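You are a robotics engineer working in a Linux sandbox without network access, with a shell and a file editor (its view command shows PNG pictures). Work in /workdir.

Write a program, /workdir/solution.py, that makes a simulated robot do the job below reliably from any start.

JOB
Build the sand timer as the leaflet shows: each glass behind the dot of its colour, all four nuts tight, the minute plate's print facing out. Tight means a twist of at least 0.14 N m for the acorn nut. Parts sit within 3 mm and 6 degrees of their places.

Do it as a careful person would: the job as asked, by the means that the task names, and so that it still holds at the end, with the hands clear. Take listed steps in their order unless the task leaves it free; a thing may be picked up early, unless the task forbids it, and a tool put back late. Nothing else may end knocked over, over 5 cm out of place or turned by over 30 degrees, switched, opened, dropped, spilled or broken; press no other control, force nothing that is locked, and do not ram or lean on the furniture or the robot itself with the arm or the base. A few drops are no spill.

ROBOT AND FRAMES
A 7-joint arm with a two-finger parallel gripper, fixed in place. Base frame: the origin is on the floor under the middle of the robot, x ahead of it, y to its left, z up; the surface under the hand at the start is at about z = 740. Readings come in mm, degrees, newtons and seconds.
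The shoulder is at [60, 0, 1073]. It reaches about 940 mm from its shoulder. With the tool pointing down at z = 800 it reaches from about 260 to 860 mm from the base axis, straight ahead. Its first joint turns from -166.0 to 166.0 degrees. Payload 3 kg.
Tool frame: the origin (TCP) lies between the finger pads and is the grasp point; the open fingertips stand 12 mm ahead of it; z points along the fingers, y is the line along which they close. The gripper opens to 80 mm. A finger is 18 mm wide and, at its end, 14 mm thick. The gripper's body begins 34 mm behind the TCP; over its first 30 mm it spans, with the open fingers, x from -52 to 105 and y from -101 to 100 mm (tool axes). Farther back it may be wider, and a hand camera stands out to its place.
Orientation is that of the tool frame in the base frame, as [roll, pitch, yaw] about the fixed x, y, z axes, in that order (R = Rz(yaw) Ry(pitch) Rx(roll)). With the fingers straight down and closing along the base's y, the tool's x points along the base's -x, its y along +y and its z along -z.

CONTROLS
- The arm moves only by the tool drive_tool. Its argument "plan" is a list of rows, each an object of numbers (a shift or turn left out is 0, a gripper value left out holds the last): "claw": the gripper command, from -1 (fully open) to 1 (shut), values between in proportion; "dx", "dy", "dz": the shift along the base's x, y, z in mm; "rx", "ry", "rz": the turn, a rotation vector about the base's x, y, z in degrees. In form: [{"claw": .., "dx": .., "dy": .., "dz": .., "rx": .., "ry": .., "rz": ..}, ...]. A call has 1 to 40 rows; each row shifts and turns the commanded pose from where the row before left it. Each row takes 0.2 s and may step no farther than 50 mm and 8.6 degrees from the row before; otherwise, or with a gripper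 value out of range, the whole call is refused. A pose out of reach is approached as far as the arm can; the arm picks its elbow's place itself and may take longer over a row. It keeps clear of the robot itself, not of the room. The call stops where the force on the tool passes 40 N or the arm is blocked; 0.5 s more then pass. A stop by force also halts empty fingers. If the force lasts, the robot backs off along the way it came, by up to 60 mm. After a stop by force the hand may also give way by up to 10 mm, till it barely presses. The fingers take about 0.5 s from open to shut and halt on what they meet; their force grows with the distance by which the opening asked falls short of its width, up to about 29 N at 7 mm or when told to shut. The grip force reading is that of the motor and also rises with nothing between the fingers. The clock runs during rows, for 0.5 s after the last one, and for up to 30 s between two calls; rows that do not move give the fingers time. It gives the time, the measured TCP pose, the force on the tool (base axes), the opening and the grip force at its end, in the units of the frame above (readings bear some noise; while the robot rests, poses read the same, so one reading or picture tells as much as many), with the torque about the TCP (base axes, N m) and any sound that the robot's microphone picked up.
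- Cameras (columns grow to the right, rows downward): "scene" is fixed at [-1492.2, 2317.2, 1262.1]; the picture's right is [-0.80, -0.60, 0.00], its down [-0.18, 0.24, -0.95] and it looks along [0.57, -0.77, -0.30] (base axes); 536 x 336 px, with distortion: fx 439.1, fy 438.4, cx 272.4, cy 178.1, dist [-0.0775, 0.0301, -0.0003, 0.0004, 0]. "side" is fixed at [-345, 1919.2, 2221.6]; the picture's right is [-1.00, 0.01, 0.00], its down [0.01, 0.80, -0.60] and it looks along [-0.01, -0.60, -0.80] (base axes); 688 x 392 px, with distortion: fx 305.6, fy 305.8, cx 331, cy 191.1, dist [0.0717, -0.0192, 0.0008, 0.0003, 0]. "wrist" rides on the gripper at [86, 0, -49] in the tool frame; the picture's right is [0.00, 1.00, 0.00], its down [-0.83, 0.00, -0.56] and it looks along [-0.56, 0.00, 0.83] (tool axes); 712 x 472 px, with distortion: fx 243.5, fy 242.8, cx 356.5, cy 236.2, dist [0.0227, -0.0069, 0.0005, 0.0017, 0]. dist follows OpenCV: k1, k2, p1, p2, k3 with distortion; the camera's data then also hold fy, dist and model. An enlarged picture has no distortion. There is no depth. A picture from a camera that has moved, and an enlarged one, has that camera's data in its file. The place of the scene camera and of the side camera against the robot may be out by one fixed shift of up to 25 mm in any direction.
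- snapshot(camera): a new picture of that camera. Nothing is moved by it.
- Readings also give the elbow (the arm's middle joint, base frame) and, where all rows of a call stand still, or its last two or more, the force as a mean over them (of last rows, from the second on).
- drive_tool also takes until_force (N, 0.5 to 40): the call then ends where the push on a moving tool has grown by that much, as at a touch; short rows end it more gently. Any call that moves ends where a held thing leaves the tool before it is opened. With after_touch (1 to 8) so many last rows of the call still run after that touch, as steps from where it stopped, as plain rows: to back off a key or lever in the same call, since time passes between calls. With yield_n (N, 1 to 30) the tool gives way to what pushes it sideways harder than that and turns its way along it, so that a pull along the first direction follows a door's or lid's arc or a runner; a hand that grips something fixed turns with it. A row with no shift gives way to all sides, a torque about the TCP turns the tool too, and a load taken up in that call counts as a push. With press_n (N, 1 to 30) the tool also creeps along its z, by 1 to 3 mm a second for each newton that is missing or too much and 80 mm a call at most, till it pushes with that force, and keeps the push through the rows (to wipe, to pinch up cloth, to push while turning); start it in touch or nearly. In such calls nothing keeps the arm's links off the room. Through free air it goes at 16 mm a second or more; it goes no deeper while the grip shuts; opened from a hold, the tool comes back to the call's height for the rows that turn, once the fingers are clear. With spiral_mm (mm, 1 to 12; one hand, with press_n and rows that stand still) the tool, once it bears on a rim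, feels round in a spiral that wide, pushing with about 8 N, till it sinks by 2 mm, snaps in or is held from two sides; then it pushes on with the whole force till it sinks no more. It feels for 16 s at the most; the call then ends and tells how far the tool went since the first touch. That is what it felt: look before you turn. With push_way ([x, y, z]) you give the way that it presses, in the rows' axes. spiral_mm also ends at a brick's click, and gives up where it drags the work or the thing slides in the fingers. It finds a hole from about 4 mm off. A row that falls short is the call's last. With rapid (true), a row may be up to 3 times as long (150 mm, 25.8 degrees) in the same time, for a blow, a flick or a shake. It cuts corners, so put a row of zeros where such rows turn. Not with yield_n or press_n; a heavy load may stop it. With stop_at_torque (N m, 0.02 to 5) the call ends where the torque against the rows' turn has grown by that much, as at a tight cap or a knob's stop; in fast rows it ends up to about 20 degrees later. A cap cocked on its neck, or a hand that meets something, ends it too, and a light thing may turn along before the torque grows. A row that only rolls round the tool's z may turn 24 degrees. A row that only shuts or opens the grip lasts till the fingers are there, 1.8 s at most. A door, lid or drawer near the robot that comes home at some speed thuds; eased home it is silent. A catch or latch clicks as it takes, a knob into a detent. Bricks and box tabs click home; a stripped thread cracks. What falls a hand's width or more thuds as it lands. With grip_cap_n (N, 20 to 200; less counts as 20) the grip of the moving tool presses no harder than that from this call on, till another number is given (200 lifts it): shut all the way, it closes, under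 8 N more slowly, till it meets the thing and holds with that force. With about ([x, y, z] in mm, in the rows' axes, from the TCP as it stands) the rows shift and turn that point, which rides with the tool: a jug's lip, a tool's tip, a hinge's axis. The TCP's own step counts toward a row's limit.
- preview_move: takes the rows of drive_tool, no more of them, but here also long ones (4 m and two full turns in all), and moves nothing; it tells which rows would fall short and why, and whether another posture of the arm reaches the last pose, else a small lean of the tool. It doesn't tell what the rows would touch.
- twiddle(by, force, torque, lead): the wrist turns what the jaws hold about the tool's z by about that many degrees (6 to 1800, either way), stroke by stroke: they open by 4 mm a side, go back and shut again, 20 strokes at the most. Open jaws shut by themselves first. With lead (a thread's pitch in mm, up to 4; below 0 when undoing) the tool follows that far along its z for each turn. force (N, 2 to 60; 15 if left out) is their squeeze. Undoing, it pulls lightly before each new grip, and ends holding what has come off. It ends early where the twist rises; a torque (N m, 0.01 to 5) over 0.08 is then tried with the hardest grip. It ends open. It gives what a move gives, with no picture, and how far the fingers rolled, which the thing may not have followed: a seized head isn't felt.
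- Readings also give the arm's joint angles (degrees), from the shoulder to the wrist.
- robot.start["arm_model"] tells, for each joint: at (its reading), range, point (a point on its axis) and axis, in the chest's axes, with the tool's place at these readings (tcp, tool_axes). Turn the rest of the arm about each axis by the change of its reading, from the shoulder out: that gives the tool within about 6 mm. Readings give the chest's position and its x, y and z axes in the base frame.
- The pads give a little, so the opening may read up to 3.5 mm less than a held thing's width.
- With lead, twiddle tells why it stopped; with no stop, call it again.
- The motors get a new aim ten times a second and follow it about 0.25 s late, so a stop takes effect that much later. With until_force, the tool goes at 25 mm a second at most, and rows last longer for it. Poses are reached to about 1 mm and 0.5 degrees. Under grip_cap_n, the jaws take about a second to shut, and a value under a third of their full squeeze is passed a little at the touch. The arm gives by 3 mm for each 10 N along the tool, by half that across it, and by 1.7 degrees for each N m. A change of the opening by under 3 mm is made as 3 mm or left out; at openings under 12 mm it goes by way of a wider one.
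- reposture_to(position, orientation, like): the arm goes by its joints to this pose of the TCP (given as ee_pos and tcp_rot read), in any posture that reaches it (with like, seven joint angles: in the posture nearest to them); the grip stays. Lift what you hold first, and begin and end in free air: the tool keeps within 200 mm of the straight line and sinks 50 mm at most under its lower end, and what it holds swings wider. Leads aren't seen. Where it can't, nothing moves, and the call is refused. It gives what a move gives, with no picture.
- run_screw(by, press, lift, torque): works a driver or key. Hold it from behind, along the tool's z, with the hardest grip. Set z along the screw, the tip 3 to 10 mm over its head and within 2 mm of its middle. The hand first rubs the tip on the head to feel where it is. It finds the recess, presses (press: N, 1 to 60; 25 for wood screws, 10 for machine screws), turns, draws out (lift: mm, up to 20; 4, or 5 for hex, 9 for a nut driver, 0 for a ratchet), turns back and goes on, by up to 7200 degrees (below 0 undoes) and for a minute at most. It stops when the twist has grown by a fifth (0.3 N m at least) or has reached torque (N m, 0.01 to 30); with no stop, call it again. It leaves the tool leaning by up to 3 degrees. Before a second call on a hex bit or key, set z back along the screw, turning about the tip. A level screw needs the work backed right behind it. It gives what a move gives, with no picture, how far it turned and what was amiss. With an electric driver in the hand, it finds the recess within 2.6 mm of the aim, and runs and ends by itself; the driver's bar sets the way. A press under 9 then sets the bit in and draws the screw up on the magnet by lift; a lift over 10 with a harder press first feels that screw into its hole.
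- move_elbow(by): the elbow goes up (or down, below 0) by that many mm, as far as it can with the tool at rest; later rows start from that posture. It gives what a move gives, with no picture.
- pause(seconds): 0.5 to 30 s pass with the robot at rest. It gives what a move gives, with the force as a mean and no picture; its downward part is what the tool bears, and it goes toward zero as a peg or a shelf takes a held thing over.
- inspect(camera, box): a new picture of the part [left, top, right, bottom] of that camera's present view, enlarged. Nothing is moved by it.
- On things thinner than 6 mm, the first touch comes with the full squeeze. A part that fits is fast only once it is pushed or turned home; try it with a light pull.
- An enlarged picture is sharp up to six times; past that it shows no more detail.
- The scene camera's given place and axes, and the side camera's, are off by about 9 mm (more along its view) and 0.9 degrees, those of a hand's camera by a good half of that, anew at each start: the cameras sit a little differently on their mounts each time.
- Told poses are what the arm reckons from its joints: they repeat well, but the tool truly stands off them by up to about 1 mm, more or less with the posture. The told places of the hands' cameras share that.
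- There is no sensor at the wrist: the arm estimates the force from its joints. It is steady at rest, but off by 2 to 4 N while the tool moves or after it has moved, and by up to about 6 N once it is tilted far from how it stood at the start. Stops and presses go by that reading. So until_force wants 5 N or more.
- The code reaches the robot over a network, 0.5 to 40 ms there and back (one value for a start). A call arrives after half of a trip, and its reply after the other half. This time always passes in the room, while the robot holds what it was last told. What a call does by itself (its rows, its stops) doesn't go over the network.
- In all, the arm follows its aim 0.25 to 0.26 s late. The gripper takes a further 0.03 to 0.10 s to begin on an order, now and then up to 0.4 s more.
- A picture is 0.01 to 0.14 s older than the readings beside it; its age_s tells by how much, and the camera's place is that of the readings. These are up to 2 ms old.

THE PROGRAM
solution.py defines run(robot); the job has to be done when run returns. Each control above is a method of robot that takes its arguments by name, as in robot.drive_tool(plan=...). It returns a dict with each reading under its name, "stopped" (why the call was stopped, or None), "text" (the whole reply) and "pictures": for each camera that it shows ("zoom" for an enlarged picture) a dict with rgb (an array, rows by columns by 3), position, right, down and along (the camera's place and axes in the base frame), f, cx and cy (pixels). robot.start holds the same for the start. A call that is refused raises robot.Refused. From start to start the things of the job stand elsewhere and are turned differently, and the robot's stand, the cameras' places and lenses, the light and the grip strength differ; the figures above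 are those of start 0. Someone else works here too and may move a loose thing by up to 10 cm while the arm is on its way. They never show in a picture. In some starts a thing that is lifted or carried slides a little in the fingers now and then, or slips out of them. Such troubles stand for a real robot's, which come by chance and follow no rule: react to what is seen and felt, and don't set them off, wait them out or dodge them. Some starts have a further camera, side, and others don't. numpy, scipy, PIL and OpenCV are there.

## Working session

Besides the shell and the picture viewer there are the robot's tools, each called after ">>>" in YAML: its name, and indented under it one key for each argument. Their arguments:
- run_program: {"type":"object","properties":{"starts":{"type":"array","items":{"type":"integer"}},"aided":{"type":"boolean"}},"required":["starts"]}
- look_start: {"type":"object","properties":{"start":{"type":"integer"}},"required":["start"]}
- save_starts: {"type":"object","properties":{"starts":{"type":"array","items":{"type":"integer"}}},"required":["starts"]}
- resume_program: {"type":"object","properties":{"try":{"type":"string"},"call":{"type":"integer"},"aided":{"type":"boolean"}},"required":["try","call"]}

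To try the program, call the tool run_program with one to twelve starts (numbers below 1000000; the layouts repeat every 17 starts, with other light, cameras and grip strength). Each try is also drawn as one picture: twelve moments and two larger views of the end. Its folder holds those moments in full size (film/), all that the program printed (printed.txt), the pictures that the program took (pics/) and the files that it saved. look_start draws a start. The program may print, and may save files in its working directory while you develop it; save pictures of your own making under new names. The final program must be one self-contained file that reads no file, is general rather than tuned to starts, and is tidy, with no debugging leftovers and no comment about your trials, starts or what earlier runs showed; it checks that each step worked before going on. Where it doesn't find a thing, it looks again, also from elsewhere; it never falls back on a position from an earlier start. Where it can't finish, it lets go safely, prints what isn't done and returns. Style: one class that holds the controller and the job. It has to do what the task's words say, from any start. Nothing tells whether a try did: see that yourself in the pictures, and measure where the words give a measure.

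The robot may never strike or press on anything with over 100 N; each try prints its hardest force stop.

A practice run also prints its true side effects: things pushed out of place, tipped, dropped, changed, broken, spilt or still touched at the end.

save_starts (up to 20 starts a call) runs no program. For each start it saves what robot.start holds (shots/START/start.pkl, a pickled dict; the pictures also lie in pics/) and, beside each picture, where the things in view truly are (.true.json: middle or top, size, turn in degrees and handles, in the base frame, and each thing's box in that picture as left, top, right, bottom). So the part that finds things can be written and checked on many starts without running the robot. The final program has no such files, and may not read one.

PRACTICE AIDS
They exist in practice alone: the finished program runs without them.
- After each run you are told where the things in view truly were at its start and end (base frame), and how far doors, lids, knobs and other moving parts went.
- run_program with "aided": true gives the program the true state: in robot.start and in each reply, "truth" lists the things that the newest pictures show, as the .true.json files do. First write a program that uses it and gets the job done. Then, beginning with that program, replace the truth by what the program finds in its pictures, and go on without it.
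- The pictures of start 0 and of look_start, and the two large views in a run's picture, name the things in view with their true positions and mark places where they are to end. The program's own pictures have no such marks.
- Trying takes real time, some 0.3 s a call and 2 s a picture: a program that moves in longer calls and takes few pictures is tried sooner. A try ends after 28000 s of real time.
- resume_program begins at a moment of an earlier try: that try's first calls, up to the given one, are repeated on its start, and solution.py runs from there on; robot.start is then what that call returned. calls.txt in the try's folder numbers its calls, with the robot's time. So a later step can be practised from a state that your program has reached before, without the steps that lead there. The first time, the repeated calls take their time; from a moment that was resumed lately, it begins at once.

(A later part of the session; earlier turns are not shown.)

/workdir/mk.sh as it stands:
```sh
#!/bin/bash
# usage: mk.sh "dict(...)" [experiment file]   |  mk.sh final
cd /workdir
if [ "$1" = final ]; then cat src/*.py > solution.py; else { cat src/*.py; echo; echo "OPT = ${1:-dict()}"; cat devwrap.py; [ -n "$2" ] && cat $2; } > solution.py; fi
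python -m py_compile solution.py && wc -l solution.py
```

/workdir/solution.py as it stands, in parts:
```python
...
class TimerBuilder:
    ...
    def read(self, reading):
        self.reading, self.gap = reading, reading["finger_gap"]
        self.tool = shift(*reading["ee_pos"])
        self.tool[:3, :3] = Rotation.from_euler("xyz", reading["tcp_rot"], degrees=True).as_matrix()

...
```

```bash
cd /workdir; grep -v "^ *[0-9]* *[0-9.]* *       " runs/035_start157/log.txt | cut -c1-170 | head -50; ./mk.sh "dict(save=True, troubles=5, resume='/workdir/runs/034_start162/ck0211.pkl')" exp20.py
```

```text
 308  367.0   grip 0 -> 0.0 23.9
 344  387.5   base score 0.83 d [ 0.  -0.6 -0.5 -0.1] TRUE-est [-0.9 -0.  -0.3] yaw -90.0 tilt 0
 344  387.5 STOCK True base [608.9  95.1 739.8] -89.9 corr [  2.1   0.8 -10.3  -0.   -0.3  -0.5] leaflet True
 344  387.5   true plate {'centre': [553.0, 73.0, 775.0], 'yaw': -89.0, 'tilt': 8}
 344  387.5 -- cpu 10.1
 344  387.5 PUSH
 347  401.6   base score 0.92 d [-0.2  0.2  0.4 -0. ] TRUE-est [-0.7 -0.3 -0.7] yaw -90.0 tilt 0
 348  401.6   check plate 0.99 1 24 sway 3.3 TRUE-est [  1.3 -22.2   4.8] yaw -89.0 tilt 8
 353  410.6   feel False short by [-0.2  0.  -0. ] [ 0.2 -0.2  0. ] F [1.1, -1.2, 1.7]
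 354  414.8   feel False short by [-0.2  1.4 -0.3] [ 0.2 -0.2  0. ] F [0.7, -2.7, 0.7]
 355  416.1   pre-err [-0.2  0.4 -0.3  0.2 -0.2  0. ] F [-0.1, -0.4, 1.6]
 355  416.1 -- cpu 0.6
 356  418.4 PUSH
 359  421.5   base score 0.94 d [ 0.2 -0.2 -0.3 -0. ] TRUE-est [-0.9 -0.  -0.4] yaw -90.0 tilt 0
 360  421.5   check plate 0.98 0 0 sway 2.8 TRUE-est [1.1 1.  0.1] yaw -90.0 tilt 6
 365  430.7   feel False short by [-0.  -0.  -0.1] [ 0.1  0.  -0.2] F [0.7, -1.5, 0.4]
 366  432.4   feel False short by [-0.2  1.3 -0.1] [ 0.1  0.1 -0.1] F [0.5, -3.8, 0.2]
 367  433.8   pre-err [-1.   1.1 -0.6  0.1  0.2 -0. ] F [2.0, -3.8, 0.2]
 368  435.1   pre-err [-0.2  0.1 -0.4  0.1  0.  -0.2] F [-0.1, -0.3, -0.6]
 368  435.1 -- cpu 0.7
 369  437.4 PUSH
 372  440.4   base score 0.93 d [-0.2 -0.1  0.2  0. ] TRUE-est [-0.6  0.  -0.6] yaw -90.0 tilt 0
 373  440.4   check plate 0.99 0 0 sway -0.1 TRUE-est [-0.6  1.1 -0.1] yaw -90.0 tilt 0
 373  440.4 -- cpu 0.5
2308 solution.py
```

>>> resume_program:
  try: "034_start162"
  call: 211
  aided: true

```text
start 162: the program ran to its end; ended at 347 s after 68 calls; force stops 0; side effects: none; picture: runs/036_start162/film.png
truly, at the start (base frame, mm): timer base middle [656.0, -17.0, 808.0], turned -95.0 degrees; cork seat middle [603.0, 155.0, 750.0], turned -39.0 degrees; blue sand glass middle [731.0, 256.0, 793.0], turned 125.0 degrees; steel cap middle [440.0, 118.0, 753.0], turned 158.0 degrees; cork seat middle [518.0, 230.0, 750.0], turned -119.0 degrees; yellow sand glass middle [771.0, 198.0, 793.0], turned 125.0 degrees; steel cap middle [504.0, 129.0, 753.0], turned 45.0 degrees; cork seat middle [523.0, -18.0, 750.0], turned -31.0 degrees; red sand glass middle [691.0, 314.0, 793.0], turned 125.0 degrees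; steel cap middle [479.0, 282.0, 753.0], turned -9.0 degrees; spindle middle [751.0, -224.0, 796.0], turned 95.0 degrees; spindle middle [756.0, -283.0, 796.0], turned 95.0 degrees; spindle middle [761.0, -343.0, 796.0], turned 95.0 degrees; spindle middle [766.0, -403.0, 796.0], turned 95.0 degrees; timer top middle [681.0, -320.0, 764.0], turned -85.0 degrees; minute plate middle [764.0, -69.0, 761.0], turned -96.0 degrees
truly, at the end (base frame, mm): timer base middle [656.0, -17.0, 808.0], turned -95.0 degrees; cork seat middle [603.0, 155.0, 750.0], turned -39.0 degrees; blue sand glass middle [731.0, 256.0, 793.0], turned 125.0 degrees; steel cap middle [440.0, 118.0, 753.0], turned 158.0 degrees; cork seat middle [518.0, 230.0, 750.0], turned -119.0 degrees; yellow sand glass middle [771.0, 198.0, 793.0], turned 125.0 degrees; steel cap middle [504.0, 129.0, 753.0], turned 45.0 degrees; cork seat middle [523.0, -18.0, 750.0], turned -31.0 degrees; red sand glass middle [691.0, 314.0, 793.0], turned 125.0 degrees; steel cap middle [479.0, 282.0, 753.0], turned -9.0 degrees; spindle middle [690.0, -100.0, 810.0], turned 107.0 degrees; spindle middle [633.0, -95.0, 810.0], turned 109.0 degrees; spindle middle [703.0, 59.0, 810.0], turned 129.0 degrees; spindle middle [646.0, 64.0, 810.0], turned 157.0 degrees; timer top middle [668.0, -17.0, 864.0], turned -95.0 degrees; minute plate middle [611.0, -13.0, 770.0], turned -95.0 degrees
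The sand timer is built.
done 19/19 sim 347 real 119 cpu 13
```

```bash
cd /workdir; ./mk.sh final; python - <<'E'
import ast,re
s=open('solution.py').read(); t=ast.parse(s)
names=[]
for n in ast.walk(t):
    if isinstance(n,(ast.FunctionDef,ast.ClassDef)): names.append(n.name)
for n in t.body:
    if isinstance(n,ast.Assign):
        for x in ast.walk(n.targets[0]):
            if isinstance(x,ast.Name): names.append(x.id)
    if isinstance(n,(ast.Import,ast.ImportFrom)): names+= [a.asname or a.name for a in n.names]
for n in sorted(set(names)):
    if len(re.findall(r'\b'+n+r'\b',s))<2: print('unused',n)
print([n.name for n in ast.walk(t) if isinstance(n,ast.ClassDef)], max(map(len,s.split('\n'))))
E
python -m pyflakes solution.py 2>&1 | head; grep -n "TROUBLE\|STOCK\|cap" runs/032_start189/log.txt | cut -c1-170 | tail -50
```

```text
2134 solution.py
unused __init__
['TimerBuilder'] 142
python3.13: No module named pyflakes
2:  62   45.2 STOCK True base [645.   36.9 739.9] 72.5 corr [-5.  -2.5 -7.4  0.1 -0.3 -0. ] leaflet True
9:  62   45.2       cap steel [440.6 319.2 753.4] 0.71 
10:  62   45.2       cap steel [820.9 407.1 753.4] 0.70 
11:  62   45.2       cap steel [823.8 290.9 753.4] 0.70 
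145: 209  254.3 TAKE cap steel [440.6 319.2 753.4] upright tilt [0. 0.] merit -1
146: 212  260.1   sight cap match 0.92 d [-0.7 -0.4  0.   0.   0.   0. ] 
147: 214  261.8   sight cap match 0.98 d [-0.3  0.3  0.   0.   0.   0. ] 
151: 218  266.5 INSTALL cap at [ 46.    0.  102.5] tilt [-0.1  0. ] merit -1
155: 222  271.3   held cap match 0.91 -> 0.98 d [ 0.8 -0.2 -0.7  0.  -0.  -0. ] free 0.98 [ 0.2 -0.  -0.1] 
157: 225  273.0   held cap match 0.89 -> 0.98 d [-0.2  0.3  0.1  0.1 -0.  -0. ] free 0.98 [-0.  0.  0.] 
165: 233  283.0 TAKE cap steel [823.8 290.9 753.4] upright tilt [-10.   0.] merit -4
166: 236  287.9   sight cap match 0.96 d [-0.6 -0.6  0.   0.   0.   0. ] 
167: 238  289.6   sight cap match 0.92 d [0.4 0.2 0.  0.  0.  0. ] 
171: 242  294.3 INSTALL cap at [ -0.    0.  102.5] tilt [-10.   0.] merit -1
175: 246  299.1   held cap match 0.60 -> 0.98 d [ 0.7  0.2 -1.1 -0.1 -0.2  0. ] free 0.98 [ 0.2 -0.  -0.1] 
177: 249  300.8   held cap match 0.92 -> 0.98 d [ 0.2  0.3 -0.3  0.  -0.  -0. ] free 0.98 [ 0.  0. -0.] 
185: 257  310.6 TAKE cap steel [820.9 407.1 753.4] upright tilt [30.  0.] merit -10
186: 260  317.3   sight cap match 0.91 d [-1.2 -0.7  0.   0.   0.   0. ] 
187: 262  319.0   sight cap match 0.00 d [0. 0. 0. 0. 0. 0.] 
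188: 262  319.0 TROUBLE the cap is not where it was
192: 300  346.6 STOCK True base [646.2  37.  740.1] 72.6 corr [-5.  -2.5 -7.4  0.1 -0.3 -0. ] leaflet True
193: 300  346.6       cap steel [908.7 457.6 753.4] 0.71 
205: 300  346.6 TROUBLE there is no way to fit a cap
209: 337  385.8 STOCK True base [646.3  36.8 740.2] 72.8 corr [-5.  -2.5 -7.4  0.1 -0.3 -0. ] leaflet True
210: 337  385.8       cap steel [907.5 458.6 753.4] 0.73 
222: 337  385.8 TROUBLE there is no way to fit a cap
226: 374  424.2 STOCK True base [646.1  37.  739.9] 72.7 corr [-5.  -2.5 -7.4  0.1 -0.3 -0. ] leaflet True
227: 374  424.2       cap steel [907.4 458.5 753.4] 0.73 
239: 374  424.2 TROUBLE there is no way to fit a cap
243: 411  463.6 STOCK True base [646.3  36.8 739.7] 72.6 corr [-5.  -2.5 -7.4  0.1 -0.3 -0. ] leaflet True
244: 411  463.6       cap steel [907.5 458.8 753.4] 0.72 
256: 411  463.6 TROUBLE there is no way to fit a cap
260: 448  505.2 STOCK True base [646.3  37.  739.7] 72.7 corr [-5.  -2.5 -7.4  0.1 -0.3 -0. ] leaflet True
261: 448  505.2       cap steel [908.2 458.2 753.4] 0.69 
273: 448  505.2 TROUBLE there is no way to fit a cap
277: 485  544.8 STOCK True base [646.1  37.  740. ] 72.7 corr [-5.  -2.5 -7.4  0.1 -0.3 -0. ] leaflet True
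278: 485  544.8       cap steel [908.3 458.1 753.4] 0.69 
290: 485  544.8 TROUBLE there is no way to fit a cap
```

>>> run_program:
  starts: [204,205,206,207,208,209,210,211,212,213,214,215]

```text
start 204: the program ran to its end; ended at 1658 s after 805 calls; force stops 0; side effects: none; picture: runs/037_start204/film.png
truly, at the start (base frame, mm): timer base middle [591.0, -55.0, 808.0], turned 169.0 degrees; cork seat middle [575.0, 134.0, 750.0], turned 59.0 degrees; blue sand glass middle [705.0, 300.0, 793.0], turned 90.0 degrees; steel cap middle [424.0, 133.0, 753.0], turned -48.0 degrees; cork seat middle [870.0, 317.0, 750.0], turned 102.0 degrees; yellow sand glass middle [660.0, 74.0, 787.0], turned 147.0 degrees; steel cap middle [518.0, 261.0, 753.0], turned -25.0 degrees; cork seat middle [791.0, 323.0, 750.0], turned 147.0 degrees; red sand glass middle [705.0, 370.0, 793.0], turned 90.0 degrees; steel cap middle [498.0, 351.0, 753.0], turned -31.0 degrees; spindle middle [752.0, -257.0, 796.0], turned 86.0 degrees; spindle middle [748.0, -317.0, 796.0], turned 86.0 degrees; spindle middle [744.0, -376.0, 796.0], turned 86.0 degrees; spindle middle [740.0, -436.0, 796.0], turned 86.0 degrees; timer top middle [470.0, -298.0, 746.0], turned 94.0 degrees; minute plate middle [750.0, 11.0, 761.0], turned -104.0 degrees
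truly, at the end (base frame, mm): timer base middle [576.0, -51.0, 808.0], turned 169.0 degrees; cork seat middle [528.0, -54.0, 764.0], turned -40.0 degrees; blue sand glass middle [619.0, -72.0, 807.0], turned 19.0 degrees; steel cap middle [529.0, -54.0, 856.0], turned -99.0 degrees; cork seat middle [573.0, -63.0, 764.0], turned -16.0 degrees; yellow sand glass middle [573.0, -64.0, 807.0], turned 126.0 degrees; steel cap middle [619.0, -72.0, 856.0], turned -87.0 degrees; cork seat middle [618.0, -72.0, 764.0], turned 155.0 degrees; red sand glass middle [529.0, -54.0, 807.0], turned 19.0 degrees; steel cap middle [573.0, -63.0, 856.0], turned -72.0 degrees; spindle middle [490.0, -75.0, 810.0], turned 107.0 degrees; spindle middle [657.0, -51.0, 810.0], turned 109.0 degrees; spindle middle [646.0, -106.0, 810.0], turned 64.0 degrees; spindle middle [500.0, -19.0, 810.0], turned 53.0 degrees; timer top middle [573.0, -63.0, 864.0], turned -11.0 degrees; minute plate middle [584.0, -7.0, 770.0], turned 169.0 degrees
Trouble: the nut is not where it was
Trouble: there is no way to fit a nut
The sand timer is built.

start 205: the program ran to its end; ended at 1418 s after 646 calls; force stops 0; side effects: none; picture: runs/037_start205/film.png
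truly, at the start (base frame, mm): timer base middle [646.0, 38.0, 808.0], turned -99.0 degrees; cork seat middle [446.0, 65.0, 750.0], turned -165.0 degrees; blue sand glass middle [686.0, 285.0, 793.0], turned 75.0 degrees; steel cap middle [534.0, 192.0, 753.0], turned -13.0 degrees; cork seat middle [458.0, 446.0, 750.0], turned 51.0 degrees; yellow sand glass middle [668.0, 217.0, 793.0], turned 75.0 degrees; steel cap middle [698.0, 462.0, 753.0], turned -86.0 degrees; cork seat middle [500.0, 258.0, 750.0], turned -62.0 degrees; red sand glass middle [705.0, 353.0, 793.0], turned 75.0 degrees; steel cap middle [826.0, 343.0, 753.0], turned -173.0 degrees; spindle middle [747.0, -236.0, 796.0], turned 87.0 degrees; spindle middle [744.0, -296.0, 796.0], turned 87.0 degrees; spindle middle [740.0, -356.0, 796.0], turned 87.0 degrees; spindle middle [737.0, -416.0, 796.0], turned 87.0 degrees; timer top middle [650.0, -353.0, 764.0], turned 90.0 degrees; minute plate middle [763.0, 72.0, 761.0], turned -86.0 degrees
truly, at the end (base frame, mm): timer base middle [647.0, 39.0, 808.0], turned -99.0 degrees; cork seat middle [666.0, 82.0, 764.0], turned 6.0 degrees; blue sand glass middle [666.0, 82.0, 807.0], turned 76.0 degrees; steel cap middle [659.0, 37.0, 856.0], turned -41.0 degrees; cork seat middle [659.0, 36.0, 764.0], turned 41.0 degrees; yellow sand glass middle [658.0, 37.0, 807.0], turned 76.0 degrees; steel cap middle [666.0, 82.0, 856.0], turned -104.0 degrees; cork seat middle [651.0, -9.0, 764.0], turned -72.0 degrees; red sand glass middle [651.0, -9.0, 807.0], turned 76.0 degrees; steel cap middle [652.0, -8.0, 856.0], turned 56.0 degrees; spindle middle [644.0, 120.0, 810.0], turned 138.0 degrees; spindle middle [618.0, -38.0, 810.0], turned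 110.0 degrees; spindle middle [698.0, 111.0, 810.0], turned 120.0 degrees; spindle middle [673.0, -47.0, 810.0], turned 164.0 degrees; timer top middle [659.0, 37.0, 864.0], turned 81.0 degrees; minute plate middle [602.0, 45.0, 770.0], turned -99.0 degrees
The sand timer is built.

start 206: the program ran to its end; ended at 1567 s after 703 calls; force stops 0; side effects: none; picture: runs/037_start206/film.png
truly, at the start (base frame, mm): timer base middle [656.0, 33.0, 808.0], turned 73.0 degrees; cork seat middle [516.0, 79.0, 750.0], turned 98.0 degrees; blue sand glass middle [687.0, 297.0, 793.0], turned 86.0 degrees; steel cap middle [821.0, 290.0, 753.0], turned 11.0 degrees; cork seat middle [537.0, 353.0, 750.0], turned -41.0 degrees; yellow sand glass middle [681.0, 227.0, 793.0], turned 86.0 degrees; steel cap middle [439.0, 318.0, 753.0], turned -148.0 degrees; cork seat middle [417.0, 94.0, 750.0], turned 4.0 degrees; red sand glass middle [775.0, 475.0, 787.0], turned 25.0 degrees; spindle middle [781.0, -175.0, 796.0], turned 79.0 degrees; spindle middle [770.0, -234.0, 796.0], turned 79.0 degrees; spindle middle [758.0, -293.0, 796.0], turned 79.0 degrees; spindle middle [746.0, -352.0, 796.0], turned 79.0 degrees; timer top middle [473.0, -163.0, 746.0], turned 79.0 degrees; minute plate middle [780.0, 50.0, 761.0], turned -90.0 degrees; acorn nut middle [577.0, -155.0, 754.0], turned 102.0 degrees
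truly, at the end (base frame, mm): timer base middle [635.0, 11.0, 808.0], turned 72.0 degrees; cork seat middle [638.0, 58.0, 764.0], turned -81.0 degrees; blue sand glass middle [609.0, -29.0, 807.0], turned 77.0 degrees; steel cap middle [623.0, 15.0, 856.0], turned 52.0 degrees; cork seat middle [609.0, -29.0, 764.0], turned -72.0 degrees; yellow sand glass middle [624.0, 15.0, 807.0], turned 87.0 degrees; steel cap middle [638.0, 58.0, 856.0], turned 173.0 degrees; cork seat middle [624.0, 15.0, 764.0], turned 16.0 degrees; red sand glass middle [638.0, 58.0, 807.0], turned 92.0 degrees; steel cap middle [609.0, -29.0, 856.0], turned 75.0 degrees; spindle middle [571.0, -52.0, 810.0], turned 89.0 degrees; spindle middle [622.0, 99.0, 810.0], turned 120.0 degrees; spindle middle [675.0, 82.0, 810.0], turned 122.0 degrees; spindle middle [624.0, -70.0, 810.0], turned 130.0 degrees; timer top middle [623.0, 15.0, 864.0], turned 71.0 degrees; minute plate middle [677.0, -3.0, 770.0], turned 71.0 degrees
Trouble: the seat is not where it was
The sand timer is built.

start 207: the program ran to its end; ended at 1363 s after 645 calls; force stops 1, the hardest at 40 N; side effects: none; picture: runs/037_start207/film.png
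truly, at the start (base frame, mm): timer base middle [519.0, 35.0, 808.0], turned -15.0 degrees; cork seat middle [634.0, 388.0, 750.0], turned 111.0 degrees; blue sand glass middle [752.0, 327.0, 793.0], turned 88.0 degrees; steel cap middle [567.0, 282.0, 753.0], turned 61.0 degrees; cork seat middle [442.0, 184.0, 750.0], turned 61.0 degrees; yellow sand glass middle [750.0, 257.0, 793.0], turned 88.0 degrees; steel cap middle [507.0, 405.0, 753.0], turned 117.0 degrees; cork seat middle [512.0, 264.0, 750.0], turned 122.0 degrees; red sand glass middle [754.0, 397.0, 793.0], turned 88.0 degrees; steel cap middle [628.0, 195.0, 753.0], turned -142.0 degrees; spindle middle [791.0, -101.0, 796.0], turned 90.0 degrees; spindle middle [791.0, -161.0, 796.0], turned 90.0 degrees; spindle middle [790.0, -221.0, 796.0], turned 90.0 degrees; spindle middle [790.0, -281.0, 796.0], turned 90.0 degrees; timer top middle [713.0, -190.0, 764.0], turned -90.0 degrees; minute plate middle [759.0, 82.0, 761.0], turned -102.0 degrees
truly, at the end (base frame, mm): timer base middle [513.0, 36.0, 808.0], turned -15.0 degrees; cork seat middle [561.0, 36.0, 764.0], turned 154.0 degrees; blue sand glass middle [472.0, 59.0, 807.0], turned 13.0 degrees; steel cap middle [473.0, 59.0, 856.0], turned -4.0 degrees; cork seat middle [472.0, 60.0, 764.0], turned 3.0 degrees; yellow sand glass middle [516.0, 48.0, 807.0], turned 43.0 degrees; steel cap middle [516.0, 48.0, 856.0], turned 61.0 degrees; cork seat middle [516.0, 48.0, 764.0], turned 37.0 degrees; red sand glass middle [561.0, 35.0, 807.0], turned 13.0 degrees; steel cap middle [561.0, 36.0, 856.0], turned 164.0 degrees; spindle middle [447.0, 96.0, 810.0], turned 132.0 degrees; spindle middle [601.0, 55.0, 810.0], turned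 115.0 degrees; spindle middle [432.0, 42.0, 810.0], turned 113.0 degrees; spindle middle [587.0, 1.0, 810.0], turned 155.0 degrees; timer top middle [517.0, 48.0, 864.0], turned 165.0 degrees; minute plate middle [501.0, -7.0, 770.0], turned -15.0 degrees
The sand timer is built.

start 208: the program ran to its end; ended at 1505 s after 705 calls; force stops 0; side effects: none; picture: runs/037_start208/film.png
truly, at the start (base frame, mm): timer base middle [596.0, 95.0, 808.0], turned -90.0 degrees; cork seat middle [580.0, 275.0, 750.0], turned -3.0 degrees; blue sand glass middle [725.0, 270.0, 793.0], turned 99.0 degrees; steel cap middle [689.0, 461.0, 753.0], turned -18.0 degrees; yellow sand glass middle [735.0, 201.0, 793.0], turned 99.0 degrees; steel cap middle [611.0, 330.0, 753.0], turned -23.0 degrees; cork seat middle [471.0, 112.0, 750.0], turned -6.0 degrees; red sand glass middle [830.0, 436.0, 787.0], turned -12.0 degrees; steel cap middle [402.0, 216.0, 753.0], turned 45.0 degrees; spindle middle [758.0, -162.0, 796.0], turned 80.0 degrees; spindle middle [748.0, -221.0, 796.0], turned 80.0 degrees; spindle middle [738.0, -280.0, 796.0], turned 80.0 degrees; spindle middle [728.0, -339.0, 796.0], turned 80.0 degrees; timer top middle [639.0, -255.0, 764.0], turned 96.0 degrees; minute plate middle [742.0, 38.0, 761.0], turned -67.0 degrees; acorn nut middle [565.0, -81.0, 754.0], turned 62.0 degrees
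truly, at the end (base frame, mm): timer base middle [597.0, 95.0, 808.0], turned -91.0 degrees; cork seat middle [609.0, 50.0, 764.0], turned -38.0 degrees; blue sand glass middle [610.0, 142.0, 807.0], turned 112.0 degrees; steel cap middle [609.0, 50.0, 856.0], turned -29.0 degrees; cork seat middle [610.0, 141.0, 764.0], turned 131.0 degrees; yellow sand glass middle [610.0, 95.0, 807.0], turned 88.0 degrees; steel cap middle [610.0, 142.0, 856.0], turned -34.0 degrees; cork seat middle [609.0, 95.0, 764.0], turned 22.0 degrees; red sand glass middle [609.0, 50.0, 807.0], turned -129.0 degrees; steel cap middle [610.0, 96.0, 856.0], turned 14.0 degrees; spindle middle [580.0, 16.0, 810.0], turned 99.0 degrees; spindle middle [636.0, 14.0, 810.0], turned 125.0 degrees; spindle middle [583.0, 176.0, 810.0], turned 150.0 degrees; spindle middle [639.0, 175.0, 810.0], turned 120.0 degrees; timer top middle [610.0, 96.0, 864.0], turned 89.0 degrees; minute plate middle [552.0, 97.0, 770.0], turned -91.0 degrees
Trouble: the nut has slipped out of the fingers
The sand timer is built.

start 209: the program ran to its end; ended at 1762 s after 965 calls; force stops 0; side effects: none; picture: runs/037_start209/film.png
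truly, at the start (base frame, mm): timer base middle [587.0, 99.0, 808.0], turned 159.0 degrees; cork seat middle [728.0, 553.0, 750.0], turned 177.0 degrees; blue sand glass middle [634.0, 455.0, 793.0], turned 80.0 degrees; steel cap middle [526.0, 394.0, 753.0], turned -176.0 degrees; cork seat middle [751.0, 294.0, 750.0], turned -4.0 degrees; yellow sand glass middle [673.0, 234.0, 787.0], turned 53.0 degrees; steel cap middle [581.0, 278.0, 753.0], turned 100.0 degrees; cork seat middle [775.0, 468.0, 750.0], turned -93.0 degrees; red sand glass middle [646.0, 524.0, 793.0], turned 80.0 degrees; steel cap middle [477.0, 333.0, 753.0], turned 60.0 degrees; spindle middle [804.0, -136.0, 796.0], turned 94.0 degrees; spindle middle [809.0, -196.0, 796.0], turned 94.0 degrees; spindle middle [813.0, -256.0, 796.0], turned 94.0 degrees; spindle middle [818.0, -316.0, 796.0], turned 94.0 degrees; timer top middle [467.0, -255.0, 746.0], turned -76.0 degrees; minute plate middle [760.0, 120.0, 761.0], turned -85.0 degrees
truly, at the end (base frame, mm): timer base middle [586.0, 98.0, 808.0], turned 158.0 degrees; cork seat middle [582.0, 87.0, 764.0], turned 35.0 degrees; blue sand glass middle [625.0, 70.0, 807.0], turned -22.0 degrees; steel cap middle [540.0, 104.0, 856.0], turned 92.0 degrees; cork seat middle [540.0, 104.0, 764.0], turned -121.0 degrees; yellow sand glass middle [582.0, 87.0, 807.0], turned 2.0 degrees; steel cap middle [582.0, 87.0, 856.0], turned 58.0 degrees; cork seat middle [624.0, 70.0, 764.0], turned -134.0 degrees; red sand glass middle [540.0, 105.0, 807.0], turned -23.0 degrees; steel cap middle [625.0, 69.0, 856.0], turned -26.0 degrees; spindle middle [497.0, 91.0, 810.0], turned 148.0 degrees; spindle middle [519.0, 143.0, 810.0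], turned 143.0 degrees; spindle middle [666.0, 83.0, 810.0], turned 111.0 degrees; spindle middle [645.0, 31.0, 810.0], turned -167.0 degrees; timer top middle [582.0, 87.0, 864.0], turned -22.0 degrees; minute plate middle [603.0, 140.0, 770.0], turned 158.0 degrees
Trouble: the seat is not where it was
Trouble: the cap has slipped out of the fingers
Trouble: the spindle has slipped out of the fingers
Trouble: the nut has slipped out of the fingers
Trouble: the nut has slipped out of the fingers
Trouble: the nut has slipped out of the fingers
The sand timer is built.

start 210: the program ran to its end; ended at 1447 s after 743 calls; force stops 0; side effects: none; picture: runs/037_start210/film.png
truly, at the start (base frame, mm): timer base middle [656.0, 7.0, 808.0], turned 104.0 degrees; cork seat middle [758.0, 175.0, 750.0], turned 138.0 degrees; blue sand glass middle [654.0, 347.0, 793.0], turned 94.0 degrees; steel cap middle [659.0, 195.0, 753.0], turned 18.0 degrees; cork seat middle [522.0, 324.0, 750.0], turned 24.0 degrees; yellow sand glass middle [659.0, 277.0, 793.0], turned 94.0 degrees; steel cap middle [422.0, 251.0, 753.0], turned 0.0 degrees; cork seat middle [536.0, 176.0, 750.0], turned 161.0 degrees; red sand glass middle [746.0, 412.0, 787.0], turned -155.0 degrees; steel cap middle [495.0, 101.0, 753.0], turned 103.0 degrees; spindle middle [754.0, -180.0, 796.0], turned 97.0 degrees; spindle middle [761.0, -240.0, 796.0], turned 97.0 degrees; spindle middle [768.0, -299.0, 796.0], turned 97.0 degrees; spindle middle [775.0, -359.0, 796.0], turned 97.0 degrees; timer top middle [687.0, -279.0, 764.0], turned -83.0 degrees; minute plate middle [780.0, 50.0, 761.0], turned -90.0 degrees
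truly, at the end (base frame, mm): timer base middle [652.0, 9.0, 808.0], turned 107.0 degrees; cork seat middle [627.0, 50.0, 764.0], turned 44.0 degrees; blue sand glass middle [654.0, -37.0, 807.0], turned 111.0 degrees; steel cap middle [654.0, -37.0, 856.0], turned -25.0 degrees; cork seat middle [654.0, -38.0, 764.0], turned 71.0 degrees; yellow sand glass middle [641.0, 5.0, 807.0], turned 91.0 degrees; steel cap middle [641.0, 6.0, 856.0], turned -12.0 degrees; cork seat middle [641.0, 6.0, 764.0], turned -163.0 degrees; red sand glass middle [627.0, 50.0, 807.0], turned -119.0 degrees; steel cap middle [628.0, 50.0, 856.0], turned 151.0 degrees; spindle middle [645.0, 91.0, 810.0], turned 128.0 degrees; spindle middle [690.0, -63.0, 810.0], turned 76.0 degrees; spindle middle [636.0, -79.0, 810.0], turned 111.0 degrees; spindle middle [591.0, 75.0, 810.0], turned 82.0 degrees; timer top middle [641.0, 6.0, 864.0], turned -73.0 degrees; minute plate middle [709.0, -23.0, 776.0], turned 107.0 degrees
Trouble: there is no room to push the plate home
Trouble: there is no room to push the plate home
Trouble: there is no room to push the plate home
Trouble: there is no room to push the plate home
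Trouble: there is no room to push the plate home
Trouble: there is no room to push the plate home
Trouble: there is no room to push the plate home
Not done: plate.

start 211: the program ran to its end; ended at 1525 s after 713 calls; force stops 0; side effects: none; picture: runs/037_start211/film.png
truly, at the start (base frame, mm): timer base middle [620.0, 136.0, 808.0], turned 94.0 degrees; blue sand glass middle [838.0, 411.0, 793.0], turned 111.0 degrees; cork seat middle [491.0, 128.0, 750.0], turned 143.0 degrees; yellow sand glass middle [764.0, 262.0, 787.0], turned -94.0 degrees; steel cap middle [709.0, 439.0, 753.0], turned -161.0 degrees; red sand glass middle [813.0, 476.0, 793.0], turned 111.0 degrees; steel cap middle [620.0, 287.0, 753.0], turned -91.0 degrees; spindle middle [807.0, -105.0, 796.0], turned 89.0 degrees; spindle middle [806.0, -165.0, 796.0], turned 89.0 degrees; spindle middle [805.0, -225.0, 796.0], turned 89.0 degrees; spindle middle [803.0, -285.0, 796.0], turned 89.0 degrees; timer top middle [713.0, -189.0, 764.0], turned 84.0 degrees; minute plate middle [805.0, 149.0, 761.0], turned -91.0 degrees; acorn nut middle [735.0, 55.0, 750.0], turned 165.0 degrees; acorn nut middle [595.0, -56.0, 750.0], turned 161.0 degrees; acorn nut middle [480.0, -175.0, 754.0], turned 75.0 degrees
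truly, at the end (base frame, mm): timer base middle [617.0, 136.0, 808.0], turned 95.0 degrees; cork seat middle [605.0, 135.0, 764.0], turned 11.0 degrees; blue sand glass middle [609.0, 88.0, 807.0], turned 31.0 degrees; steel cap middle [601.0, 181.0, 856.0], turned -170.0 degrees; cork seat middle [600.0, 181.0, 764.0], turned -33.0 degrees; yellow sand glass middle [605.0, 134.0, 807.0], turned -109.0 degrees; steel cap middle [605.0, 135.0, 856.0], turned 163.0 degrees; cork seat middle [609.0, 89.0, 764.0], turned 108.0 degrees; red sand glass middle [600.0, 181.0, 807.0], turned 16.0 degrees; steel cap middle [609.0, 89.0, 856.0], turned -95.0 degrees; spindle middle [584.0, 52.0, 810.0], turned 103.0 degrees; spindle middle [625.0, 217.0, 810.0], turned 124.0 degrees; spindle middle [639.0, 57.0, 810.0], turned 154.0 degrees; spindle middle [570.0, 212.0, 810.0], turned 166.0 degrees; timer top middle [604.0, 135.0, 864.0], turned 95.0 degrees; minute plate middle [662.0, 139.0, 770.0], turned 95.0 degrees
The sand timer is built.

start 212: the program ran to its end; ended at 1334 s after 618 calls; force stops 0; side effects: none; picture: runs/037_start212/film.png
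truly, at the start (base frame, mm): timer base middle [605.0, 2.0, 808.0], turned -81.0 degrees; cork seat middle [613.0, 169.0, 750.0], turned 146.0 degrees; blue sand glass middle [783.0, 324.0, 793.0], turned 89.0 degrees; steel cap middle [496.0, 342.0, 753.0], turned -21.0 degrees; cork seat middle [759.0, 51.0, 750.0], turned -26.0 degrees; yellow sand glass middle [783.0, 254.0, 793.0], turned 89.0 degrees; steel cap middle [399.0, 317.0, 753.0], turned 25.0 degrees; cork seat middle [452.0, -68.0, 750.0], turned 112.0 degrees; red sand glass middle [600.0, 486.0, 787.0], turned -178.0 degrees; steel cap middle [710.0, 162.0, 753.0], turned -126.0 degrees; spindle middle [719.0, -222.0, 796.0], turned 108.0 degrees; spindle middle [737.0, -279.0, 796.0], turned 108.0 degrees; spindle middle [756.0, -336.0, 796.0], turned 108.0 degrees; spindle middle [775.0, -393.0, 796.0], turned 108.0 degrees; timer top middle [702.0, -418.0, 760.0], turned -72.0 degrees; minute plate middle [747.0, -60.0, 761.0], turned -86.0 degrees
truly, at the end (base frame, mm): timer base middle [605.0, 3.0, 808.0], turned -80.0 degrees; cork seat middle [609.0, 50.0, 764.0], turned 26.0 degrees; blue sand glass middle [609.0, 50.0, 807.0], turned 119.0 degrees; steel cap middle [609.0, 50.0, 856.0], turned -21.0 degrees; cork seat middle [625.0, -40.0, 764.0], turned 54.0 degrees; yellow sand glass middle [617.0, 6.0, 807.0], turned 89.0 degrees; steel cap middle [617.0, 5.0, 856.0], turned -16.0 degrees; cork seat middle [617.0, 5.0, 764.0], turned 171.0 degrees; red sand glass middle [625.0, -40.0, 807.0], turned -179.0 degrees; steel cap middle [625.0, -40.0, 856.0], turned -136.0 degrees; spindle middle [632.0, 89.0, 810.0], turned 123.0 degrees; spindle middle [603.0, -79.0, 810.0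], turned 128.0 degrees; spindle middle [657.0, -69.0, 810.0], turned 88.0 degrees; spindle middle [576.0, 79.0, 810.0], turned -152.0 degrees; timer top middle [616.0, 6.0, 864.0], turned -80.0 degrees; minute plate middle [561.0, -4.0, 770.0], turned -81.0 degrees
The sand timer is built.

start 213: the program ran to its end; ended at 1455 s after 688 calls; force stops 0; side effects: none; picture: runs/037_start213/film.png
truly, at the start (base frame, mm): timer base middle [656.0, -17.0, 808.0], turned -95.0 degrees; cork seat middle [603.0, 155.0, 750.0], turned -39.0 degrees; blue sand glass middle [731.0, 256.0, 793.0], turned 125.0 degrees; steel cap middle [440.0, 118.0, 753.0], turned 158.0 degrees; cork seat middle [518.0, 230.0, 750.0], turned -119.0 degrees; yellow sand glass middle [771.0, 198.0, 793.0], turned 125.0 degrees; steel cap middle [504.0, 129.0, 753.0], turned 45.0 degrees; cork seat middle [523.0, -18.0, 750.0], turned -31.0 degrees; red sand glass middle [691.0, 314.0, 793.0], turned 125.0 degrees; steel cap middle [479.0, 282.0, 753.0], turned -9.0 degrees; spindle middle [751.0, -224.0, 796.0], turned 95.0 degrees; spindle middle [756.0, -283.0, 796.0], turned 95.0 degrees; spindle middle [761.0, -343.0, 796.0], turned 95.0 degrees; spindle middle [766.0, -403.0, 796.0], turned 95.0 degrees; timer top middle [681.0, -320.0, 764.0], turned -85.0 degrees; minute plate middle [764.0, -69.0, 761.0], turned -96.0 degrees
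truly, at the end (base frame, mm): timer base middle [656.0, -15.0, 808.0], turned -95.0 degrees; cork seat middle [668.0, -16.0, 764.0], turned -18.0 degrees; blue sand glass middle [672.0, 30.0, 807.0], turned 130.0 degrees; steel cap middle [665.0, -61.0, 856.0], turned 164.0 degrees; cork seat middle [672.0, 30.0, 764.0], turned 56.0 degrees; yellow sand glass middle [668.0, -16.0, 807.0], turned 110.0 degrees; steel cap middle [673.0, 30.0, 856.0], turned 51.0 degrees; cork seat middle [665.0, -61.0, 764.0], turned -6.0 degrees; red sand glass middle [665.0, -61.0, 807.0], turned 130.0 degrees; steel cap middle [668.0, -16.0, 856.0], turned -43.0 degrees; spindle middle [703.0, 61.0, 810.0], turned 115.0 degrees; spindle middle [634.0, -93.0, 810.0], turned 109.0 degrees; spindle middle [647.0, 67.0, 810.0], turned 159.0 degrees; spindle middle [689.0, -98.0, 810.0], turned 70.0 degrees; timer top middle [668.0, -15.0, 864.0], turned -95.0 degrees; minute plate middle [611.0, -10.0, 770.0], turned -95.0 degrees
Trouble: the nut has slipped out of the fingers
The sand timer is built.

start 214: the program ran to its end; ended at 1591 s after 807 calls; force stops 0; side effects: none; picture: runs/037_start214/film.png
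truly, at the start (base frame, mm): timer base middle [648.0, -29.0, 808.0], turned -86.0 degrees; cork seat middle [742.0, 196.0, 750.0], turned -117.0 degrees; blue sand glass middle [670.0, 300.0, 793.0], turned 91.0 degrees; steel cap middle [679.0, 135.0, 753.0], turned -62.0 degrees; cork seat middle [452.0, 240.0, 750.0], turned -81.0 degrees; yellow sand glass middle [671.0, 230.0, 793.0], turned 91.0 degrees; steel cap middle [579.0, 274.0, 753.0], turned 143.0 degrees; cork seat middle [545.0, 403.0, 750.0], turned -3.0 degrees; red sand glass middle [810.0, 334.0, 787.0], turned -115.0 degrees; steel cap middle [511.0, -50.0, 753.0], turned 22.0 degrees; spindle middle [774.0, -231.0, 796.0], turned 81.0 degrees; spindle middle [764.0, -291.0, 796.0], turned 81.0 degrees; spindle middle [755.0, -350.0, 796.0], turned 81.0 degrees; spindle middle [745.0, -409.0, 796.0], turned 81.0 degrees; timer top middle [465.0, -372.0, 746.0], turned -77.0 degrees; minute plate middle [757.0, 43.0, 761.0], turned -85.0 degrees
truly, at the end (base frame, mm): timer base middle [642.0, -29.0, 808.0], turned -84.0 degrees; cork seat middle [649.0, 18.0, 764.0], turned 151.0 degrees; blue sand glass middle [650.0, 18.0, 807.0], turned 107.0 degrees; steel cap middle [660.0, -74.0, 856.0], turned -57.0 degrees; cork seat middle [654.0, -27.0, 764.0], turned -66.0 degrees; yellow sand glass middle [655.0, -27.0, 807.0], turned 77.0 degrees; steel cap middle [649.0, 18.0, 856.0], turned 150.0 degrees; cork seat middle [659.0, -73.0, 764.0], turned 3.0 degrees; red sand glass middle [659.0, -73.0, 807.0], turned 132.0 degrees; steel cap middle [655.0, -28.0, 856.0], turned 39.0 degrees; spindle middle [673.0, 54.0, 810.0], turned 107.0 degrees; spindle middle [635.0, -111.0,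 810.0], turned 98.0 degrees; spindle middle [617.0, 48.0, 810.0], turned 160.0 degrees; spindle middle [690.0, -104.0, 810.0], turned 58.0 degrees; timer top middle [654.0, -28.0, 864.0], turned 96.0 degrees; minute plate middle [597.0, -35.0, 770.0], turned -83.0 degrees
Trouble: the nut is not where it was
Trouble: the nut has slipped out of the fingers
Trouble: the nut has slipped out of the fingers
The sand timer is built.

start 215: the program ran to its end; ended at 1896 s after 924 calls; force stops 1, the hardest at 40 N; side effects: none; picture: runs/037_start215/film.png
truly, at the start (base frame, mm): timer base middle [429.0, 37.0, 808.0], turned -11.0 degrees; cork seat middle [589.0, 368.0, 750.0], turned 78.0 degrees; blue sand glass middle [700.0, 301.0, 793.0], turned 86.0 degrees; steel cap middle [458.0, 146.0, 753.0], turned 5.0 degrees; cork seat middle [715.0, 74.0, 750.0], turned 75.0 degrees; yellow sand glass middle [694.0, 231.0, 793.0], turned 86.0 degrees; steel cap middle [396.0, 148.0, 753.0], turned 68.0 degrees; cork seat middle [595.0, 120.0, 750.0], turned 92.0 degrees; red sand glass middle [705.0, 371.0, 793.0], turned 86.0 degrees; steel cap middle [878.0, 344.0, 753.0], turned 23.0 degrees; spindle middle [780.0, -150.0, 796.0], turned 86.0 degrees; spindle middle [776.0, -210.0, 796.0], turned 86.0 degrees; spindle middle [772.0, -270.0, 796.0], turned 86.0 degrees; spindle middle [768.0, -330.0, 796.0], turned 86.0 degrees; timer top middle [697.0, -235.0, 764.0], turned -94.0 degrees; minute plate middle [785.0, 101.0, 761.0], turned -89.0 degrees
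truly, at the end (base frame, mm): timer base middle [473.0, 67.0, 808.0], turned -9.0 degrees; cork seat middle [520.0, 71.0, 764.0], turned 127.0 degrees; blue sand glass middle [431.0, 86.0, 807.0], turned 16.0 degrees; steel cap middle [475.0, 79.0, 856.0], turned 135.0 degrees; cork seat middle [475.0, 79.0, 764.0], turned 15.0 degrees; yellow sand glass middle [475.0, 79.0, 807.0], turned 56.0 degrees; steel cap middle [520.0, 71.0, 856.0], turned 120.0 degrees; cork seat middle [430.0, 86.0, 764.0], turned -7.0 degrees; red sand glass middle [520.0, 72.0, 807.0], turned 16.0 degrees; steel cap middle [431.0, 87.0, 856.0], turned -94.0 degrees; spindle middle [549.0, 39.0, 810.0], turned 149.0 degrees; spindle middle [558.0, 94.0, 810.0], turned 111.0 degrees; spindle middle [392.0, 65.0, 810.0], turned 2.0 degrees; spindle middle [400.0, 120.0, 810.0], turned -117.0 degrees; timer top middle [475.0, 79.0, 864.0], turned 170.0 degrees; minute plate middle [465.0, 23.0, 770.0], turned -10.0 degrees
Trouble: the cap is not where it was
Trouble: a move was stopped: stopped in row 2: the force on the tool passed its limit at 40 N (the readings are from after the stop); the commanded pose is now the measured one
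Trouble: the spindle does not go in
The sand timer is built.
```

View /workdir/runs/037_start210/film.png

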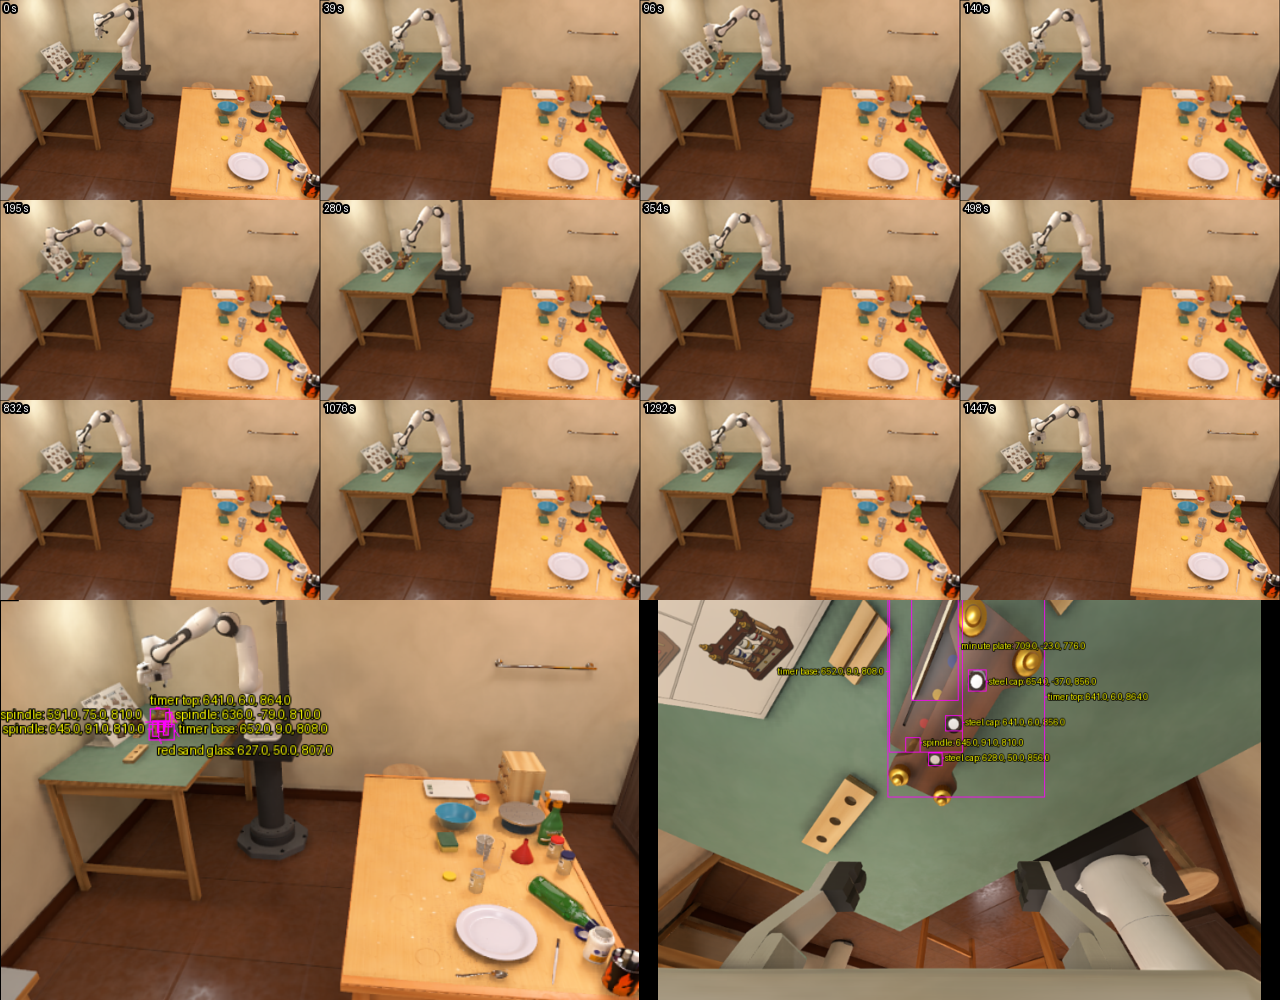

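```bash
cd /workdir; ls runs/037_start210 runs/037_start210/film; ls runs/037_start210/pics | wc -l; tail -60 runs/037_start210/calls.txt | tr '\n' ';'; cat mont.py; cat ck.py
```

```text
runs/037_start210:
calls.txt
film
film.png
pics
printed.txt
solution.py

runs/037_start210/film:
00_0s.png
01_39s.png
02_96s.png
03_140s.png
04_195s.png
05_280s.png
06_354s.png
07_498s.png
08_832s.png
09_1076s.png
10_1292s.png
11_1447s.png
522
684 1364.2 s drive_tool;685 1364.3 s inspect;686 1365.3 s drive_tool;687 1366.8 s drive_tool;688 1367.8 s drive_tool;689 1368.9 s drive_tool;690 1370.4 s drive_tool;691 1377.5 s drive_tool;692 1377.6 s inspect;693 1377.8 s inspect;694 1379.5 s drive_tool;695 1379.6 s inspect;696 1379.7 s inspect;697 1381.1 s drive_tool;698 1382.0 s drive_tool;699 1390.5 s drive_tool;700 1399.1 s drive_tool;701 1400.4 s drive_tool;702 1400.4 s inspect;703 1401.4 s drive_tool;704 1401.4 s inspect;705 1402.5 s drive_tool;706 1403.3 s drive_tool;707 1404.8 s drive_tool;708 1406.9 s drive_tool;709 1412.0 s reposture_to;710 1414.2 s drive_tool;711 1414.2 s inspect;712 1414.4 s inspect;713 1416.7 s drive_tool;714 1417.5 s reposture_to;715 1419.2 s drive_tool;716 1419.2 s inspect;717 1419.4 s inspect;718 1421.7 s drive_tool;719 1422.4 s reposture_to;720 1424.2 s drive_tool;721 1424.2 s inspect;722 1424.4 s inspect;723 1426.7 s drive_tool;724 1427.4 s reposture_to;725 1429.2 s drive_tool;726 1429.2 s inspect;727 1429.4 s inspect;728 1431.7 s drive_tool;729 1432.4 s reposture_to;730 1434.2 s drive_tool;731 1434.2 s inspect;732 1434.4 s inspect;733 1436.7 s drive_tool;734 1437.4 s reposture_to;735 1439.2 s drive_tool;736 1439.2 s inspect;737 1439.4 s inspect;738 1441.7 s drive_tool;739 1442.4 s reposture_to;740 1444.2 s drive_tool;741 1444.2 s inspect;742 1444.4 s inspect;743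 1446.7 s drive_tool;import sys,cv2,numpy as np
# usage: mont.py out cols w [r] files...
out=sys.argv[1]; cols=int(sys.argv[2]); w=int(sys.argv[3]); fs=sys.argv[4:]
rot=fs[0]=='r'
if rot: fs=fs[1:]
ims=[]
for f in fs:
    im=cv2.imread(f)
    if rot: im=im[::-1,::-1]
    im=cv2.resize(im,(w,int(w*im.shape[0]/im.shape[1])),interpolation=cv2.INTER_CUBIC if w>im.shape[1] else cv2.INTER_AREA)
    cv2.putText(im,f.split('/')[-1][:-4],(3,12),0,0.45,(0,0,255),1); ims.append(im)
h=max(i.shape[0] for i in ims)
ims=[np.pad(i,((0,h-i.shape[0]),(0,0),(0,0))) for i in ims]
while len(ims)%cols: ims.append(ims[0]*0)
cv2.imwrite(out,np.vstack([np.hstack(ims[i:i+cols]) for i in range(0,len(ims),cols)]))
from dev import *
import sys,time
g=load_src(); globals().update(g)
np.set_printoptions(legacy='1.25',suppress=True,precision=1,linewidth=200)
def load(f):
    b=g['TimerBuilder'].__new__(g['TimerBuilder']); vars(b).update(pickle.load(open(f,'rb'))); b.robot=SimpleNamespace(Refused=KeyError); return b
```

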